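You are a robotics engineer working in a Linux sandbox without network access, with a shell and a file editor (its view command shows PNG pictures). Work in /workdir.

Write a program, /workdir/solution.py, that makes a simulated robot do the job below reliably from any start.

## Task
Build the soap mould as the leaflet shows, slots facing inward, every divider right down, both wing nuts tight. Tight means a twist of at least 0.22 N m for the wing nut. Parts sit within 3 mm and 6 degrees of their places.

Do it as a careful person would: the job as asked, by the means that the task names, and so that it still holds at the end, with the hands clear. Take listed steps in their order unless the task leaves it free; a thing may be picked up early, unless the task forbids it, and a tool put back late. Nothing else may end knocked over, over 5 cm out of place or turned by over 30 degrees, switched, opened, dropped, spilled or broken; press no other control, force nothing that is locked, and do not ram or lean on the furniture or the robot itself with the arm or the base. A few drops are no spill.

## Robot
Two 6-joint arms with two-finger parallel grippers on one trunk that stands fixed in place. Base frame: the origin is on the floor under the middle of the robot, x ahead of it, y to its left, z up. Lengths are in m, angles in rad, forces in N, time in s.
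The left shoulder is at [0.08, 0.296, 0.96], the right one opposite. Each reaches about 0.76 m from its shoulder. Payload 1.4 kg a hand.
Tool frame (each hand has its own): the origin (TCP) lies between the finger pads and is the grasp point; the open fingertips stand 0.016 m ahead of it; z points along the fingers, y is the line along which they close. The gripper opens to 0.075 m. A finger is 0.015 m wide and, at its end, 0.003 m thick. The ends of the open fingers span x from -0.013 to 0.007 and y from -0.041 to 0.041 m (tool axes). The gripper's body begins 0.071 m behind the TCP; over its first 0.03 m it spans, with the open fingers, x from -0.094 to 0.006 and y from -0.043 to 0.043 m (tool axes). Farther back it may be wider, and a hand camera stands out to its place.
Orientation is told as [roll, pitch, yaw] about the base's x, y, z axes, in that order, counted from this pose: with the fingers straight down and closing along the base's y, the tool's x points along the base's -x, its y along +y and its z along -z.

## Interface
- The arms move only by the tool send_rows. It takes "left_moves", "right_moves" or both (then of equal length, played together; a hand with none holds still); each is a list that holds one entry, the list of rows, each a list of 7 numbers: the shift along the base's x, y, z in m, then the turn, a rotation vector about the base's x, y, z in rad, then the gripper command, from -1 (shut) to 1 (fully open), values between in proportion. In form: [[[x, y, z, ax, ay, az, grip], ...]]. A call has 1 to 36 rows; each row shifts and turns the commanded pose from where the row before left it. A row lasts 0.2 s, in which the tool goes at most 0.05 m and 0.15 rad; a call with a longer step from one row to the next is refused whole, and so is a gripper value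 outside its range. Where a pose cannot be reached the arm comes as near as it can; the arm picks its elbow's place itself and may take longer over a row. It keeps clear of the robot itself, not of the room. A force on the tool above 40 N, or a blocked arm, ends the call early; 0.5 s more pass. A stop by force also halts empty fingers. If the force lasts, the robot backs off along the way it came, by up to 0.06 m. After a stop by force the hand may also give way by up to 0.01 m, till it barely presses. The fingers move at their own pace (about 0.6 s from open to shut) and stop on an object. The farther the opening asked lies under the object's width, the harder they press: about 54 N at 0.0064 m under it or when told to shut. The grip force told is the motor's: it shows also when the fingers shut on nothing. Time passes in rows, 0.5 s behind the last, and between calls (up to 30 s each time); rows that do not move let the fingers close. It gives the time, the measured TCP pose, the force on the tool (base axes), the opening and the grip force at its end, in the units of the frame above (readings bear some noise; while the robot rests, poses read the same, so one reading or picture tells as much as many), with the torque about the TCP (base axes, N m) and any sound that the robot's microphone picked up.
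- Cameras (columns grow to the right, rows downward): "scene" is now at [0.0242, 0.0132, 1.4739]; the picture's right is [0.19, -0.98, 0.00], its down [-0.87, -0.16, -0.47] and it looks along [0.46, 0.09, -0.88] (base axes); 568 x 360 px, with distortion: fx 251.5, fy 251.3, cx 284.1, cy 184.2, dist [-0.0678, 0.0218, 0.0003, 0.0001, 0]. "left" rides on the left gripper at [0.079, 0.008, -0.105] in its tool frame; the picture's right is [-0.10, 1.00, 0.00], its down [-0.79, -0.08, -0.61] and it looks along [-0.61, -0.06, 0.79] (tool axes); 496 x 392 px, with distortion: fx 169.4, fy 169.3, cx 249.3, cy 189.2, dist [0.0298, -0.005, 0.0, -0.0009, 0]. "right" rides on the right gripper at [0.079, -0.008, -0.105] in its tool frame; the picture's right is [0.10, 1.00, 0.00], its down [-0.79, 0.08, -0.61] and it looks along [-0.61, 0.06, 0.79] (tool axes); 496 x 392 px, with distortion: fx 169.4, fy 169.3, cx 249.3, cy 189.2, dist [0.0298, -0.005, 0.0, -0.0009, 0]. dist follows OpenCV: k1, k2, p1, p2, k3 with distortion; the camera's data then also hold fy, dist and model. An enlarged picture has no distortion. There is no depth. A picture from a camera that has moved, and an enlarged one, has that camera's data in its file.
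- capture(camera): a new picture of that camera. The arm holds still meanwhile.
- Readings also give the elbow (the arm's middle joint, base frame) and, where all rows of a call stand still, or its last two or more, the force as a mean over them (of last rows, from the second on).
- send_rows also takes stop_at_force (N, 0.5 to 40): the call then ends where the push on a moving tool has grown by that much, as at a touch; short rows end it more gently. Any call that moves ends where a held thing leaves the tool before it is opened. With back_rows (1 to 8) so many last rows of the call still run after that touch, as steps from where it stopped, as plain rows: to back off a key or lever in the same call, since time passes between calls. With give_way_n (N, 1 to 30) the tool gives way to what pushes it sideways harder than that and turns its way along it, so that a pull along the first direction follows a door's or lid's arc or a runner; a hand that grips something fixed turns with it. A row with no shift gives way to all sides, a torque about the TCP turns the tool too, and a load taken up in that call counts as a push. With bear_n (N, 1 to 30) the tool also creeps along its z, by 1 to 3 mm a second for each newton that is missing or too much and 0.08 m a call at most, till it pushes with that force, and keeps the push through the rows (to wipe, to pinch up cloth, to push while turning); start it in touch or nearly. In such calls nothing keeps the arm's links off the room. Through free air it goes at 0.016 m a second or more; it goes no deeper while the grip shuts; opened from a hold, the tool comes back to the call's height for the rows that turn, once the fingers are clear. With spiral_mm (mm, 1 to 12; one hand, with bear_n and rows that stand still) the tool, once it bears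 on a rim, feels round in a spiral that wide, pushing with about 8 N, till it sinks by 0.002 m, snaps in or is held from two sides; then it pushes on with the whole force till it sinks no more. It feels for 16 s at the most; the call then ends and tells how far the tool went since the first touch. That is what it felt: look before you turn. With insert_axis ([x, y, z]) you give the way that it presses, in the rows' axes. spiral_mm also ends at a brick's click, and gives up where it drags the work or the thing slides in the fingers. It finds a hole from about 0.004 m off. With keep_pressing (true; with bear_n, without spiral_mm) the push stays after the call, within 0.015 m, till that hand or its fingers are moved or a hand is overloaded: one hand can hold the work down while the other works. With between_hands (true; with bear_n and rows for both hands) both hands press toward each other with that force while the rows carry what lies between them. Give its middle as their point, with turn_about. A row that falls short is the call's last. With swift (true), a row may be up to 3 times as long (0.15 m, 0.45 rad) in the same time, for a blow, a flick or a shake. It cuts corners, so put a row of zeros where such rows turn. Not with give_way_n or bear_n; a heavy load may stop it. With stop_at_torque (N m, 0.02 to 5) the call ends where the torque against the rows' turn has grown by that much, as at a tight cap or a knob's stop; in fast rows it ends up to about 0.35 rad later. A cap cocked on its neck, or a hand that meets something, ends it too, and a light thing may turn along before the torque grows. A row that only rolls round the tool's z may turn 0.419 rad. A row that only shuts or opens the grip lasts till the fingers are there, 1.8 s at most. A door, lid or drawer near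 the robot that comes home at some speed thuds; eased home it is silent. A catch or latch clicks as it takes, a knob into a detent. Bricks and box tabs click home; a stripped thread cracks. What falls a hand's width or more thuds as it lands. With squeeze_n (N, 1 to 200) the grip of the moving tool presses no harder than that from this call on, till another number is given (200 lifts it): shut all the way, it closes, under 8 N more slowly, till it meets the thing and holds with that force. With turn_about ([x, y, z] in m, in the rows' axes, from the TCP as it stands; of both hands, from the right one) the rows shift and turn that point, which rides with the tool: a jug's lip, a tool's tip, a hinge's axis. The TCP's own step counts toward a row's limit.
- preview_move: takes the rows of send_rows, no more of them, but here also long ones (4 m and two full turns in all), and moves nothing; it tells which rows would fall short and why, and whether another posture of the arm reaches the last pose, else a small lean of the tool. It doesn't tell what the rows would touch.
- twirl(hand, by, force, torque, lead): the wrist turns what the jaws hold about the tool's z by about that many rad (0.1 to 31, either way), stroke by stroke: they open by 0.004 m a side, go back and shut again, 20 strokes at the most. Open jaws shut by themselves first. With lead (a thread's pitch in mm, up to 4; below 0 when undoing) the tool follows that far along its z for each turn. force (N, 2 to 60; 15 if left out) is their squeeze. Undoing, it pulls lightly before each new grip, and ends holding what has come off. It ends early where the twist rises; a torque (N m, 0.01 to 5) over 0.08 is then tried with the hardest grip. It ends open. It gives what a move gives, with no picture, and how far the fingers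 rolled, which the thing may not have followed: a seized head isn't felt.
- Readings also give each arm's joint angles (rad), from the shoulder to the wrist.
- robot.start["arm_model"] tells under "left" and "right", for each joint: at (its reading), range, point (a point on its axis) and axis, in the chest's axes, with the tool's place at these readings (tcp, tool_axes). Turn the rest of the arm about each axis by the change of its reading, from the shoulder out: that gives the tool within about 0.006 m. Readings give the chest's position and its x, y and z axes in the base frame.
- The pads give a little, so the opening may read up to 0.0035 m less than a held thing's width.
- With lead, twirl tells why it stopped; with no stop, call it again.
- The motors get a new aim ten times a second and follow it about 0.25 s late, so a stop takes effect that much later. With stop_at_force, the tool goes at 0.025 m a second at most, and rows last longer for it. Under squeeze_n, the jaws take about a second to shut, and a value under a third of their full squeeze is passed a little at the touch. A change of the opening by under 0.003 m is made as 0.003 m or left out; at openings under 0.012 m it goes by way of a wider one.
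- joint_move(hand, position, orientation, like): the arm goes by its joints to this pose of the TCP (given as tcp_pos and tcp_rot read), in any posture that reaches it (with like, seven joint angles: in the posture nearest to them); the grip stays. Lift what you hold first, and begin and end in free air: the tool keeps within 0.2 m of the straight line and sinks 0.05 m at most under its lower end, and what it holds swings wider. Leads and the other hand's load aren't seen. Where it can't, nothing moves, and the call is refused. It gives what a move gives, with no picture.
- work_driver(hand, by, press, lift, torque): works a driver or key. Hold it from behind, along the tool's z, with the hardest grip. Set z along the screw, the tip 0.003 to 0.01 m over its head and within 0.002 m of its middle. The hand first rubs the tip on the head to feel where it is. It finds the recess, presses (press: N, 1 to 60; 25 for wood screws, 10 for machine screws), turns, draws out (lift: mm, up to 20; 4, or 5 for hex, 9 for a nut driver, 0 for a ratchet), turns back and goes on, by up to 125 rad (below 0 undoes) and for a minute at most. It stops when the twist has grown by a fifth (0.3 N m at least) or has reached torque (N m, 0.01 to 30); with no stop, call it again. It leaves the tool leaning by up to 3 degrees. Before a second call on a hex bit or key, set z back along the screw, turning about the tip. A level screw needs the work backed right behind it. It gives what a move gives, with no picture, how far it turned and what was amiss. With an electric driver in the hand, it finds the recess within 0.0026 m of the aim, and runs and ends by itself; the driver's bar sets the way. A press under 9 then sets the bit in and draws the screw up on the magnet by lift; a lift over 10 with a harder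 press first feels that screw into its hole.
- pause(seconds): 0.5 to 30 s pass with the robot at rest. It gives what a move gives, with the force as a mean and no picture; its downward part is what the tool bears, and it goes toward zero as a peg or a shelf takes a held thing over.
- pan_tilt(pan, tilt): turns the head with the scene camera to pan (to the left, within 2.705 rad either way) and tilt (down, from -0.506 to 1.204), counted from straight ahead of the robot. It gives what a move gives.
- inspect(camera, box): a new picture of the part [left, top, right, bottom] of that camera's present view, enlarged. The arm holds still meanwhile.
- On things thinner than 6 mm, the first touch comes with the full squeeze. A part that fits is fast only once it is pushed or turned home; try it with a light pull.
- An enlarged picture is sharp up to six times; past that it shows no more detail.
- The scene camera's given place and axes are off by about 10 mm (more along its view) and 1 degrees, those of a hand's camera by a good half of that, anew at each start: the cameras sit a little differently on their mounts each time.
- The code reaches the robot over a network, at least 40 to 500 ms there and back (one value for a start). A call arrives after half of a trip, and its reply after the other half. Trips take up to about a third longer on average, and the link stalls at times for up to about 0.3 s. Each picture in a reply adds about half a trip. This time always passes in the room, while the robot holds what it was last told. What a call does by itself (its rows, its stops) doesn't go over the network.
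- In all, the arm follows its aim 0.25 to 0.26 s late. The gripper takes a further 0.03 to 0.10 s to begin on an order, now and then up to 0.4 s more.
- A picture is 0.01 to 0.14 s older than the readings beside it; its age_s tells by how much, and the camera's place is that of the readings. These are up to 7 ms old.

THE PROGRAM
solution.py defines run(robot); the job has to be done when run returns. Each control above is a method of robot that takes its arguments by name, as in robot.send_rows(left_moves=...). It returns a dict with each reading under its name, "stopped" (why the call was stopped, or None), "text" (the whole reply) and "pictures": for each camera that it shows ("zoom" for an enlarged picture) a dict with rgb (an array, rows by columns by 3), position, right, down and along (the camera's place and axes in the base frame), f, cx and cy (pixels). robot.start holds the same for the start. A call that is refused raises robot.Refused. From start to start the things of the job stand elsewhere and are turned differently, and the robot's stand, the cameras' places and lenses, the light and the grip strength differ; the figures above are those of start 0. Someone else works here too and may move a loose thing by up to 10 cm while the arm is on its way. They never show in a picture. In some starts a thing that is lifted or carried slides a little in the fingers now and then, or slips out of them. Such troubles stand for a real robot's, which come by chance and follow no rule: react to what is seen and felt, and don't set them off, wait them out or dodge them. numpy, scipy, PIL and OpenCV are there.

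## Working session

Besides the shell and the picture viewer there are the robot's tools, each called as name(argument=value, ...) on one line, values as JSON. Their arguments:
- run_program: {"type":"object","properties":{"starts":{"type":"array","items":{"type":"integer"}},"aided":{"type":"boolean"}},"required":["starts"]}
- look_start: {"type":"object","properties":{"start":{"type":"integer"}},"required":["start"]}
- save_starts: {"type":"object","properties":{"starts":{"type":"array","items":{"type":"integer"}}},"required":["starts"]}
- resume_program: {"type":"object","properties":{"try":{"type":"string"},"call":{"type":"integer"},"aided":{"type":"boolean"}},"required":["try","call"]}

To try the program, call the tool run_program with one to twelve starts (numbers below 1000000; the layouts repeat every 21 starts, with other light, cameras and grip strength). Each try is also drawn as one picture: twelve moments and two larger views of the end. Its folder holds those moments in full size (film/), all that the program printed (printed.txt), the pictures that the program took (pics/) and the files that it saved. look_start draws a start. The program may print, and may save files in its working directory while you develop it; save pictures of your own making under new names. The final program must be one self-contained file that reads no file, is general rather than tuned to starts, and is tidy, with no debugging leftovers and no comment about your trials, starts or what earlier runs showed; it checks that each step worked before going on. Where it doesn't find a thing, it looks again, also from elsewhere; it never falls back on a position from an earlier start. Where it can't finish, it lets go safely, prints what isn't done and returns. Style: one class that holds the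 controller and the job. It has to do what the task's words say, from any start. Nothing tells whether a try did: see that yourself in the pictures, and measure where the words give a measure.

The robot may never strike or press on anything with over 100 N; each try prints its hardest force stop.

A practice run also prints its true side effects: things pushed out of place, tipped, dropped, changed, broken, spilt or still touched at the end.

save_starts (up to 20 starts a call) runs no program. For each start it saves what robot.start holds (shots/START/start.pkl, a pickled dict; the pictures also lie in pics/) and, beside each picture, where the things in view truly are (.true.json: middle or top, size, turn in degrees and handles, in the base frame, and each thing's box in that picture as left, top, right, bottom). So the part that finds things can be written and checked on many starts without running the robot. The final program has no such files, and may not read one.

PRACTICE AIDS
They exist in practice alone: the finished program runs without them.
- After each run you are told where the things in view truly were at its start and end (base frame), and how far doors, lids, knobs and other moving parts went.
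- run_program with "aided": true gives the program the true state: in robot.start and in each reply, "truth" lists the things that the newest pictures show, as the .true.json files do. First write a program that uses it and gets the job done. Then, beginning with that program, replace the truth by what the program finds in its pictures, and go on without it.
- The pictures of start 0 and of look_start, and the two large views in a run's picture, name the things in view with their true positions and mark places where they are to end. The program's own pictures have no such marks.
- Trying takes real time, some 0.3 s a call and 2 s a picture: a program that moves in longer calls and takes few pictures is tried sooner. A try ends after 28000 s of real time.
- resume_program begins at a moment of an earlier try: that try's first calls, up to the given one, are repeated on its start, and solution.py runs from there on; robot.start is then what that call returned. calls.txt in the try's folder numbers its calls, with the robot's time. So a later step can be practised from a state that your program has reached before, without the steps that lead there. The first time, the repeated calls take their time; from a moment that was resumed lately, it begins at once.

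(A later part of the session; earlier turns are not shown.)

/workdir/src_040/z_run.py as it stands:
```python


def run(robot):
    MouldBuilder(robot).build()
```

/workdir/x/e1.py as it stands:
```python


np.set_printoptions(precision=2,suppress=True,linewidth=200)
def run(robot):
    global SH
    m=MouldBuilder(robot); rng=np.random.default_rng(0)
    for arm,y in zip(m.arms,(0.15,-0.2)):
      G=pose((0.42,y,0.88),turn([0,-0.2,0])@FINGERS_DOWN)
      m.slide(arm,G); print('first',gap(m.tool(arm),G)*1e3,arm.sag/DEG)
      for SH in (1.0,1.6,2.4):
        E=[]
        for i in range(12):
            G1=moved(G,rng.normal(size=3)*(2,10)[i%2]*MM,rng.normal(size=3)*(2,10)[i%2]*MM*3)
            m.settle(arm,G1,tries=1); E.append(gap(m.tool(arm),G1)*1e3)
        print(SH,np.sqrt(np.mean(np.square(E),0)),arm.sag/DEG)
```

```bash
cd /workdir && ls && ls src x && wc -l src/* && cat e1.py
```

```text
__pycache__
build.py
d.py
data
dev.py
dm.py
e1.py
ed.py
fit0.py
kin.py
lib.py
models.py
mont.py
p1.py
pics
runs
s.py
shots
sides.py
solution.py
src
src_040
st.py
start0
t1.py
t10.py
t11.py
t12.py
t13.py
t14.py
t15.py
t16.py
t17.py
t2.py
t20.py
t21.py
t22.py
t3.py
t4.py
t5.py
t6.py
t7.py
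t8.py
t9.py
t_far.py
t_lab.py
t_loc.py
t_p.py
t_plan.py
t_reach.py
v
vis.py
x
src:
a_geom.py
b_arm.py
c_vision.py
d_parts.py
d_plan.py
e_core.py
f_find.py
g_plan.py
h_hand.py
i_nut.py
j_job.py
z_run.py

x:
dbg.py
e1.py
e10.py
e2.py
e3.py
e4.py
e5.py
e6.py
e7.py
e8.py
e9.py
p1.py
p2.py
p3.py
resume.txt
  182 src/a_geom.py
   88 src/b_arm.py
  207 src/c_vision.py
  120 src/d_parts.py
  176 src/d_plan.py
  290 src/e_core.py
  139 src/f_find.py
   82 src/g_plan.py
  324 src/h_hand.py
  122 src/i_nut.py
   56 src/j_job.py
    4 src/z_run.py
 1790 total
from ed import *
# ---- arms
sub('src/b_arm.py',
"HAND_LINE = np.array([(-0.044, 0, -0.08, 1), (0, 0, 0, 1), (0.08, 0, -0.105, 1)])\n",
"HAND_LINE = np.array([(-0.044, 0, -0.06, 1), (0, 0, 0, 1), (0.08, 0, -0.105, 1)])\nTRUNK_ROOM = np.array([0.082, 0.025, 0.06])\n",
"    shelf = np.hypot((x - 0.15).clip(0), (z - 0.87).clip(0))\n",
"    shelf = norm(np.clip([x - 0.15, np.abs(y) - 0.43, z - 0.87], 0, None), axis=0)\n",
"20 * (np.minimum(shelf, foot).min(-1) - 0.069)]","20 * (np.minimum(shelf, foot) - TRUNK_ROOM).min(-1)]",
'''    """Points along an arm's middle line, from the elbow to the fingers and on to the camera."""''',
'''    """Points along an arm's middle line: 12 from the elbow to the wrist, then on to the fingers and the camera."""''',
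"    return np.linspace(ends[:-1], ends[1:], 6).reshape(-1, 3)\n",
'''    return np.linspace(ends[:-1], ends[1:], 6, axis=1).reshape(-1, 3)


def elbow_room(one, two):
    """By how much two skeletons are farther apart than the robot wants them; only their hands may meet."""
    distances = cdist(one, two)
    return min(distances[:12].min(), distances[:, :12].min()) - ELBOW_ROOM
''')
# ---- parts
sub('src/d_parts.py',
'''NUT.grasps = pinches(37,''','''for kind, width, height, face, offset in ((SIDE, 48, 24, 5, 55), (END, 40, 20, 4, 36), (SPINE, 36, 18, 1, 65),
                                          (CROSS, 36, 18, 1, 38), (BAR, 10, 11, 0, 42)):
    for way in BOTH:  # by its edges, where it has fallen over
        kind.grasps += pinches(width, [(end * offset, way * face, height, 0) for end in BOTH], TILTS,
                               turn([way * np.pi / 2, 0, 0]), spare=22, sink=4 * bool(face))
BAR.grasps += pinches(18, both_ways(14, {42: 0}), (-30, 38, 45), turn([np.pi, 0, 0]))
NUT.grasps = pinches(37,''')
# ---- locating
sub('src/d_plan.py',
'''    shots are (view, camera) pairs; what they show of the known things, or beside the table top, is left out.
    """
    colours = (GREEN, WHITE, LIGHT, DARK, GOLD, PURPLE)
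''','''    shots are (view, camera) pairs. What they show of the known things is left out; beside the table top they only
    tell where the floor (counted as GREY) can be seen.
    """
    colours = (GREEN, GREY, WHITE, LIGHT, DARK, GOLD, PURPLE)
''',
'''        masks[GREEN] = cv2.erode(''','''        masks[GREY] *= 0
        masks[GREEN] = cv2.erode(''',
"            labels[ground == 0] &= GREEN\n","            labels = np.where(ground, labels, labels & GREEN | (labels & DARK > 0) * np.uint8(GREY))\n",
'''    seen = votes.sum(0) + 1e-6
    shares = {colour: count / (0.7 * count + 0.3 * seen + 3 * votes[0]) for colour, count in zip(colours, votes)}
''','''    seen = votes.sum(0) - votes[1] + 1e-6
    shares = {colour: count / (0.7 * count + 0.3 * seen + 3 * (votes[0] + votes[1] * (colour != DARK)))
              for colour, count in zip(colours, votes)}
''')
s=open('src/d_plan.py').read(); s=s[:s.index('def locate(')]+'''def locate(shares, group, free):
    """Moves a group of parts, which keep their places to each other, to its likeliest place among the free cells.

    Its first part is given guesses at how it lies there. Says whether there is such a place.
    """
    first, last = group[0], group[-1].shape
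    layouts = [[rest @ inv(first.pose) @ part.pose for part in group] for rest in first.shape.rests]
    steps = 10 if len(group) > 1 and first.pose[2, 3] else 45  # a group that was seen before keeps its heading
    yaws = yaw_of(first.pose) + np.arange(-steps, steps) * 4 * DEG

    def guess(frames, cells):
        """Tries the places where the last member's middle may be."""
        middle = apply(frames[-1], last.middle)
        members = [(part.shape, pose(middle * (-1, -1, 0)) @ frame) for part, frame in zip(group, frames)]
        layer = 3 if last is BASE else min(round(middle[2] / LAYER), LAYERS - 1)
        score, place = search(shares, members, cells & (shares[last.colour][layer] > 0.35), yaws)
        return score + 0.1 * (frames is layouts[0]), place @ members[0][1]

    score, place = max((guess(frames, free) for frames in layouts), key=lambda entry: entry[0])
    if score < 0.18:
        return False
    near = free & footprint(apply(place, first.shape.middle)[None], 0.04)
    others = [guess(frames, near) for frames in layouts] if len(group) == 1 else [(score, place)]
    change = place @ inv(first.pose)
    for part in group:
        part.pose = change @ part.pose
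    first.guesses = [frame for value, frame in others if value > 0.12]
    DEBUG('located', first.shape.name, np.array([v for v, _ in others]), place[:3, 3] * 1e3, round(yaw_of(place) / DEG))
    return True
'''
open('src/d_plan.py','w').write(s)
# ---- core
sub('src/e_core.py',
"SETBACKS = 12","SETBACKS = 20\nCLEAR_LEAD = 10",
"        self.reserved = False\n","        self.reserved = False\n        self.failed = []\n",
"        if alone:\n            self.rest(other)\n","        if alone and not other.load:\n            self.rest(other)\n",
"np.eye(4), np.zeros(6)\n\n        bones =","np.eye(4), np.zeros(6)\n        bones =",
"cdist(skeleton(arm.chain, posture), bones).min() - ELBOW_ROOM + 0.025)","elbow_room(skeleton(arm.chain, posture), bones) + 0.025)",
'''        """on is the part that carries this one; guesses are the poses it may have until it has been examined."""
        part = Record(number=len(self.parts), shape=shape, pose=frame, on=on, held=None, guesses=[], done=False)
''','''        """on is the part that carries this one; guesses are the poses it may have until it has been examined.

        Its haunt is the carrier and the place there that it last came out of or was about to go into.
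        """
        part = Record(number=len(self.parts), shape=shape, pose=frame, on=on, held=None, guesses=[], haunt=None, done=False)
''')
s=open('src/e_core.py').read(); s=s[:s.index('    def search_table(')]+'''    def search_table(self, shots, known):
        """Finds all but the known parts, each from the shots and then from close by."""
        for part in self.parts:
            if part not in known and not part.on:
                if not (self.in_haunt(part) or self.track_down(part, shots, known) or part is self.block):
                    raise Setback(f"a {part.shape.name} is nowhere to be seen")
                known = known + self.group(part)

    def in_haunt(self, part):
        """Whether a part that was lost has dropped into its haunt."""
        if part.haunt:
            (part.on, place), part.haunt, before = part.haunt, None, part.pose
            part.pose, part.guesses = part.on.pose @ place, []
            if not any(self.look(self.go_and_see(part, aside), part) for aside in (0, 50 * DEG)):
                part.on, part.pose = None, before
        return part.on

    def track_down(self, part, shots, known):
        """Searches the table for a part, with more shots from other places each time that it is not found."""
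        taken = np.any([footprint(apply(thing.pose, thing.shape.corners)) for thing in known], 0)
        free, misses = self.ground & ~cv2.dilate(taken.astype(np.uint8), disc(16 * MM)).astype(bool), 0
        for x in (None, None, 0.4, 0.62, 0.5):
            if x == 0.4:
                shots[:] = self.survey()
            for arm, y in product(self.arms if x else [], (0.45, 0.25, 0.05)):
                self.travel(arm, self.vantages(arm, np.array([x, y * arm.outward[0], TABLE]), 0.32)[0])
                shots.append(self.shoot(arm))
            shares = carve([(shot.view, self.camera_of(shot)) for shot in shots], known, self.top)
            if locate(shares, self.group(part), free & (misses < 2)):
                middle = apply(part.pose, part.shape.middle)
                if self.examine(part) and not taken[cells_of(apply(part.pose, part.shape.middle))]:
                    return True
                misses = misses + footprint(middle[None], 0.03)
                shots += [self.shoot(arm) for arm in self.arms if not arm.resting]
        return False
'''
open('src/e_core.py','w').write(s)
sub('src/e_core.py',
'''    def survey(self):
        """Looks over the whole table with both hands. Returns each view with its arm and joint readings."""
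''','''    def shoot(self, arm):
        """A wide view with its arm and that arm's joint readings."""
        return Record(arm=arm, angles=arm.angles, view=self.picture(arm))

    def survey(self):
        """Takes shots of the whole table with both hands."""
''',
"                shots.append(Record(arm=arm, angles=arm.angles, view=self.picture(arm)))\n        return shots","                shots.append(self.shoot(arm))\n        return shots",
'''                view = self.picture(arm)
                body = spot_base(view, self.camera(arm))
''','''                shots.append(self.shoot(arm))
                body = spot_base(shots[-1].view, self.camera(arm))
''',
"                shots.append(Record(arm=arm, angles=arm.angles, view=view))\n","")
# ---- finding
s=open('src/f_find.py').read(); s=s[:s.index('    def go_and_see(')]+'''    def nearer_arm(self, part):
        """The arm that is nearer to a part, and the level way from its shoulder to the part's middle."""
        ways = [(apply(part.pose, part.shape.middle) - arm.chain.points[0]) * (1, 1, 0) for arm in self.arms]
        return min(zip(self.arms, ways), key=lambda entry: norm(entry[1]))

    def go_and_see(self, part, aside):
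        """Brings the nearer hand's camera over a part, facing it if it is a plate. Returns that arm."""
        arm, way = self.nearer_arm(part)
        arm.fix, arm.opening = np.eye(4), WIDE_OPEN
        if part.shape in PLATES:
            aside += wrap(yaw_of(part.pose) + np.pi / 2 - np.arctan2(way[1], way[0]), np.pi).clip(-1, 1)
        point = apply(part.pose, part.shape.middle)
        for posture in self.vantages(arm, point, 0.2 + 0.3 * part.shape.high[0], aside, 25 * DEG):
            tool = forward(arm.chain, posture)
            if tool[2, 3] > TABLE + 0.09 and self.room(self.hand(tool, WIDE_OPEN), self.things()) >= 0.03:
                self.travel(arm, posture)
                return arm
        raise Setback(f"there is no place to look at the {part.shape.name} from")

    def choose(self, arm, part, guesses, margin):
        """Takes a picture, and accepts the guess at a part's pose that fits it best when moved by up to a margin.

        Returns the scores and poses of all, the best first, or none if the part is not there.
        """
        group = self.group(part)
        layout = [inv(part.pose) @ member.pose for member in group]
        points = np.vstack([apply(inv(self.camera(arm)) @ guess @ place, member.shape.at)
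                            for guess in guesses for member, place in zip(group, layout)])
        spread = margin / np.median(norm(points, axis=1))
        view, results = self.picture(arm, points, 6 + spread * arm.lens.f), []
        for guess in guesses:
            trial = [Record(**vars(member) | dict(pose=guess @ place)) for member, place in zip(group, layout)]
            results.append(self.match(arm, [view], trial, (margin / 2, 8 * margin), narrowing(spread * view.f)))
        results.sort(key=lambda result: -result.tally[4])
        DEBUG('  scores', np.array([result.tally[4] for result in results[:8]]).round())
        REPORT(self, arm, 'choose', part, results[0])
        if not made_out(results[0].bodies):
            return []
        self.accept(arm, group, results[0])
        return [(result.tally[4], result.shift @ result.bodies[0].pose) for result in results]

    def examine(self, part):
        """Settles from close by how a part lies, out of its guesses and their look-alikes. Says whether it is there.

        A slotted wall is looked at until it is clear which way its slots face.
        """
        shape, verdicts = part.shape, []
        for aside in (0, 45 * DEG, -45 * DEG):
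            arm = self.go_and_see(part, aside)
            ranking = self.choose(arm, part, look_alikes(shape, part.guesses or [part.pose], shape.yaws), 0.02)
            best = [frame for _, frame in ranking[:2]]
            if best and (ranking := self.choose(arm, part, look_alikes(shape, best, shape.yaws[:2], shape.slides), 0.007)):
                rivals = [score for score, frame in ranking if shape in (SIDE, END) and frame[:3, 1] @ part.pose[:3, 1] < 0.5
                          or shape is SIDE and frame[:3, 2] @ part.pose[:3, 2] < 0.5]
                verdicts.append((ranking[0][0] - max(rivals, default=-np.inf), part.pose))
                DEBUG('  lead', verdicts[-1][0])
                if verdicts[-1][0] > CLEAR_LEAD:
                    break
        if verdicts:
            part.pose, part.guesses = max(verdicts, key=lambda verdict: verdict[0])[1], []
        return bool(verdicts)

    def make_sure(self, part):
        """Examines a part, or what carries it, if that is only guessed at."""
        root = self.group(part)[0]
        if root.guesses and not self.examine(root):
            raise Setback(f"the {root.shape.name} is not where it seemed to be")
'''
open('src/f_find.py','w').write(s)
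sub('src/d_parts.py',"LOOSE = (SIDE, END, SPINE, CROSS, BAR, NUT)\n","PLATES = (SIDE, END, SPINE, CROSS)\nLOOSE = (*PLATES, BAR, NUT)\n",
"ON_THREAD =","IN_RACK = PLAY * (4, 1, 1, 3, 1, 1)\nON_THREAD =")
sub('src/f_find.py','''    @staticmethod
    def body(part):
        slack = PLAY if part.on else FIXED
''','''    def body(self, part):
        slack = IN_RACK if part.on is self.block else PLAY if part.on else FIXED
''')
```

```bash
cd /workdir && cat ed.py && cat build.py && cat x/e9.py && cat x/dbg.py
```

```text
def sub(f,*pairs):
    p='/workdir/src/'+f if '/' not in f else '/workdir/'+f
    s=open(p).read()
    for a,b in zip(pairs[::2],pairs[1::2]):
        if s.count(a)!=1: print('!!',f,s.count(a),'matches:',a[:70])
        s=s.replace(a,b)
    open(p,'w').write(s)
def between(f,a,b,new):
    p='/workdir/src/'+f if '/' not in f else '/workdir/'+f; s=open(p).read(); i=s.index(a); j=s.index(b,i+1) if b else len(s)
    open(p,'w').write(s[:i]+new+s[j:])
import sys,glob
src=''.join(open(f).read() for f in sorted(glob.glob('/workdir/src/[a-y]_*.py')))
src+=open('/workdir/x/dbg.py').read()+open(sys.argv[1]).read() if len(sys.argv)>1 else open('/workdir/src/z_run.py').read()
open('/workdir/solution.py','w').write(src)
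compile(src,'solution.py','exec')
def run(robot):
    m,fresh=BEGIN(robot)
    if not fresh:
        for p in m.parts:
            if not hasattr(p,'done'): p.done=p is m.base or p.on is m.base
        rec=m.recover
        def once(): m.__dict__.pop('recover')
        if 'trouble' not in open('/workdir/x/resume.txt').read(): m.recover=once
    try: m.build()
    except SystemExit: print('gave up')
    print('\n'*1500)


import pickle,os,sys,time
np.set_printoptions(precision=2,suppress=True,linewidth=200)
DEBUG=print
_n=[0]; _calls=[0]; KEEP=[]
_SHAPES=dict(BASE=BASE,SIDE=SIDE,END=END,SPINE=SPINE,CROSS=CROSS,BAR=BAR,NUT=NUT,BLOCK=BLOCK,LEAFLET=LEAFLET,FLOOR=FLOOR)
def _name(S): return next((k for k,v in _SHAPES.items() if v is S),None)
def _draw(v,scene,res=None,text=None):
    img=v.image.clip(0,255).astype(np.uint8)
    for k,s in res.searches:
        S,T=scene[k]; uv=project(v,apply(T,S.at[s.index]))
        for p,c,t in zip(uv,s.counts,s.trust):
            if abs(p).max()<5000: cv2.circle(img,tuple(int(round(x*8)) for x in p),6,((0,255,0) if t>.05 else (255,0,0)) if c else ((0,200,255) if t>.05 else (0,0,255)),-1,cv2.LINE_AA,3)
    if text: cv2.putText(img,text,(3,14),0,0.5,(255,255,0),1,cv2.LINE_AA)
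    return img
def dev(T): g=gap(np.eye(4),T); return np.r_[g[:3]*1e3,g[3:]/DEG].round(1)
def REPORT(m,arm,what,part,r):
    os.makedirs('dbg',exist_ok=True); _n[0]+=1
    scene=[(b.shape,b.pose if b.held else inv(r.camera)@b.pose) for b in r.bodies]
    c=pose(apply(r.bodies[0].pose,r.bodies[0].shape.middle))
    print(f'#{_n[0]}',what,arm.side[0],_name(part.shape),f'z{r.view.f/arm.lens.f:.1f}',' '.join(f'{b.match:.2f}/{b.support:.0f}' for b in r.bodies),'shift',dev(inv(c)@r.shift@c)[[0,1,5]],'fix',dev(inv(c)@r.fix@c)[2:5],
          *(['held',dev(inv(arm.load.held)@arm.mount@r.bodies[-1].pose)] if arm.load else []))
    cv2.imwrite('dbg/%03d.jpg'%_n[0],_draw(r.view,scene,r,'%d %s %s'%(_n[0],what,_name(part.shape)))[...,::-1],[cv2.IMWRITE_JPEG_QUALITY,90])
    with open('dbg/%03d.pkl'%_n[0],'wb') as f: _P(f).dump(dict(what=what,table=r.view.table,image=r.view.image.round().clip(0,255).astype(np.uint8),f=r.view.f,centre=r.view.centre,scene=scene,camera=r.camera,
          covers=[(S if _name(S) else round(arm.width*1e3),T) for S,T in r.covers],held=[b.held for b in r.bodies]))
class _P(pickle.Pickler):
    def persistent_id(self,o): return _name(o) if isinstance(o,Record) else None
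class _U(pickle.Unpickler):
    def persistent_load(self,k): return _SHAPES[k]
class Counted:
    def __init__(s,r): s.r=r; s.start=r.start; s.Refused=r.Refused
    def __getattr__(s,k):
        def f(**kw): _calls[0]+=1; return getattr(s.r,k)(**kw)
        return f
def SAVE(m,name=''):
    d={k:v for k,v in vars(m).items() if k not in('robot','reply','recover')}
    with open(f'state{_calls[0]}.pkl','wb') as f: _P(f).dump((d,_calls[0]))
    print('== saved',name,'call',_calls[0],'t',m.reply['time'])
def TROUBLE(m):
    import traceback; print('  in',' > '.join(f.name for f in traceback.extract_tb(sys.exc_info()[2])),'call',_calls[0],'t',m.reply['time'])
    SAVE(m,'trouble')
    _troubles[0]+=1
    if _troubles[0]>=MAXT: raise SystemExit
_troubles=[0]; MAXT=4
def BEGIN(robot):
    """fresh builder, or the one saved at the moment this run resumes from"""
    robot=Counted(robot)
    if robot.start['time']<0.5: return MouldBuilder(robot),True
    m=MouldBuilder.__new__(MouldBuilder); d,_calls[0]=_U(open(open('/workdir/x/resume.txt').read().split()[0],'rb')).load()
    vars(m).update(d); m.robot=robot; m.note(robot.start); return m,False
def LAG(m,arm):
    g=gap(forward(arm.chain,arm.aim),forward(arm.chain,arm.angles)); t=[l for l in m.reply['text'].split('\n') if 'out of reach' in l]
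    if norm(g[:3])>0.03 or t or (m.reply['stopped'] and 'torque' not in m.reply['stopped']):
        print('  LAG call',_calls[0],arm.side,(g[:3]*1e3).round(),'q',(arm.aim/DEG).round(),m.reply['stopped'],t and t[0][t[0].find('('):][:120])
```

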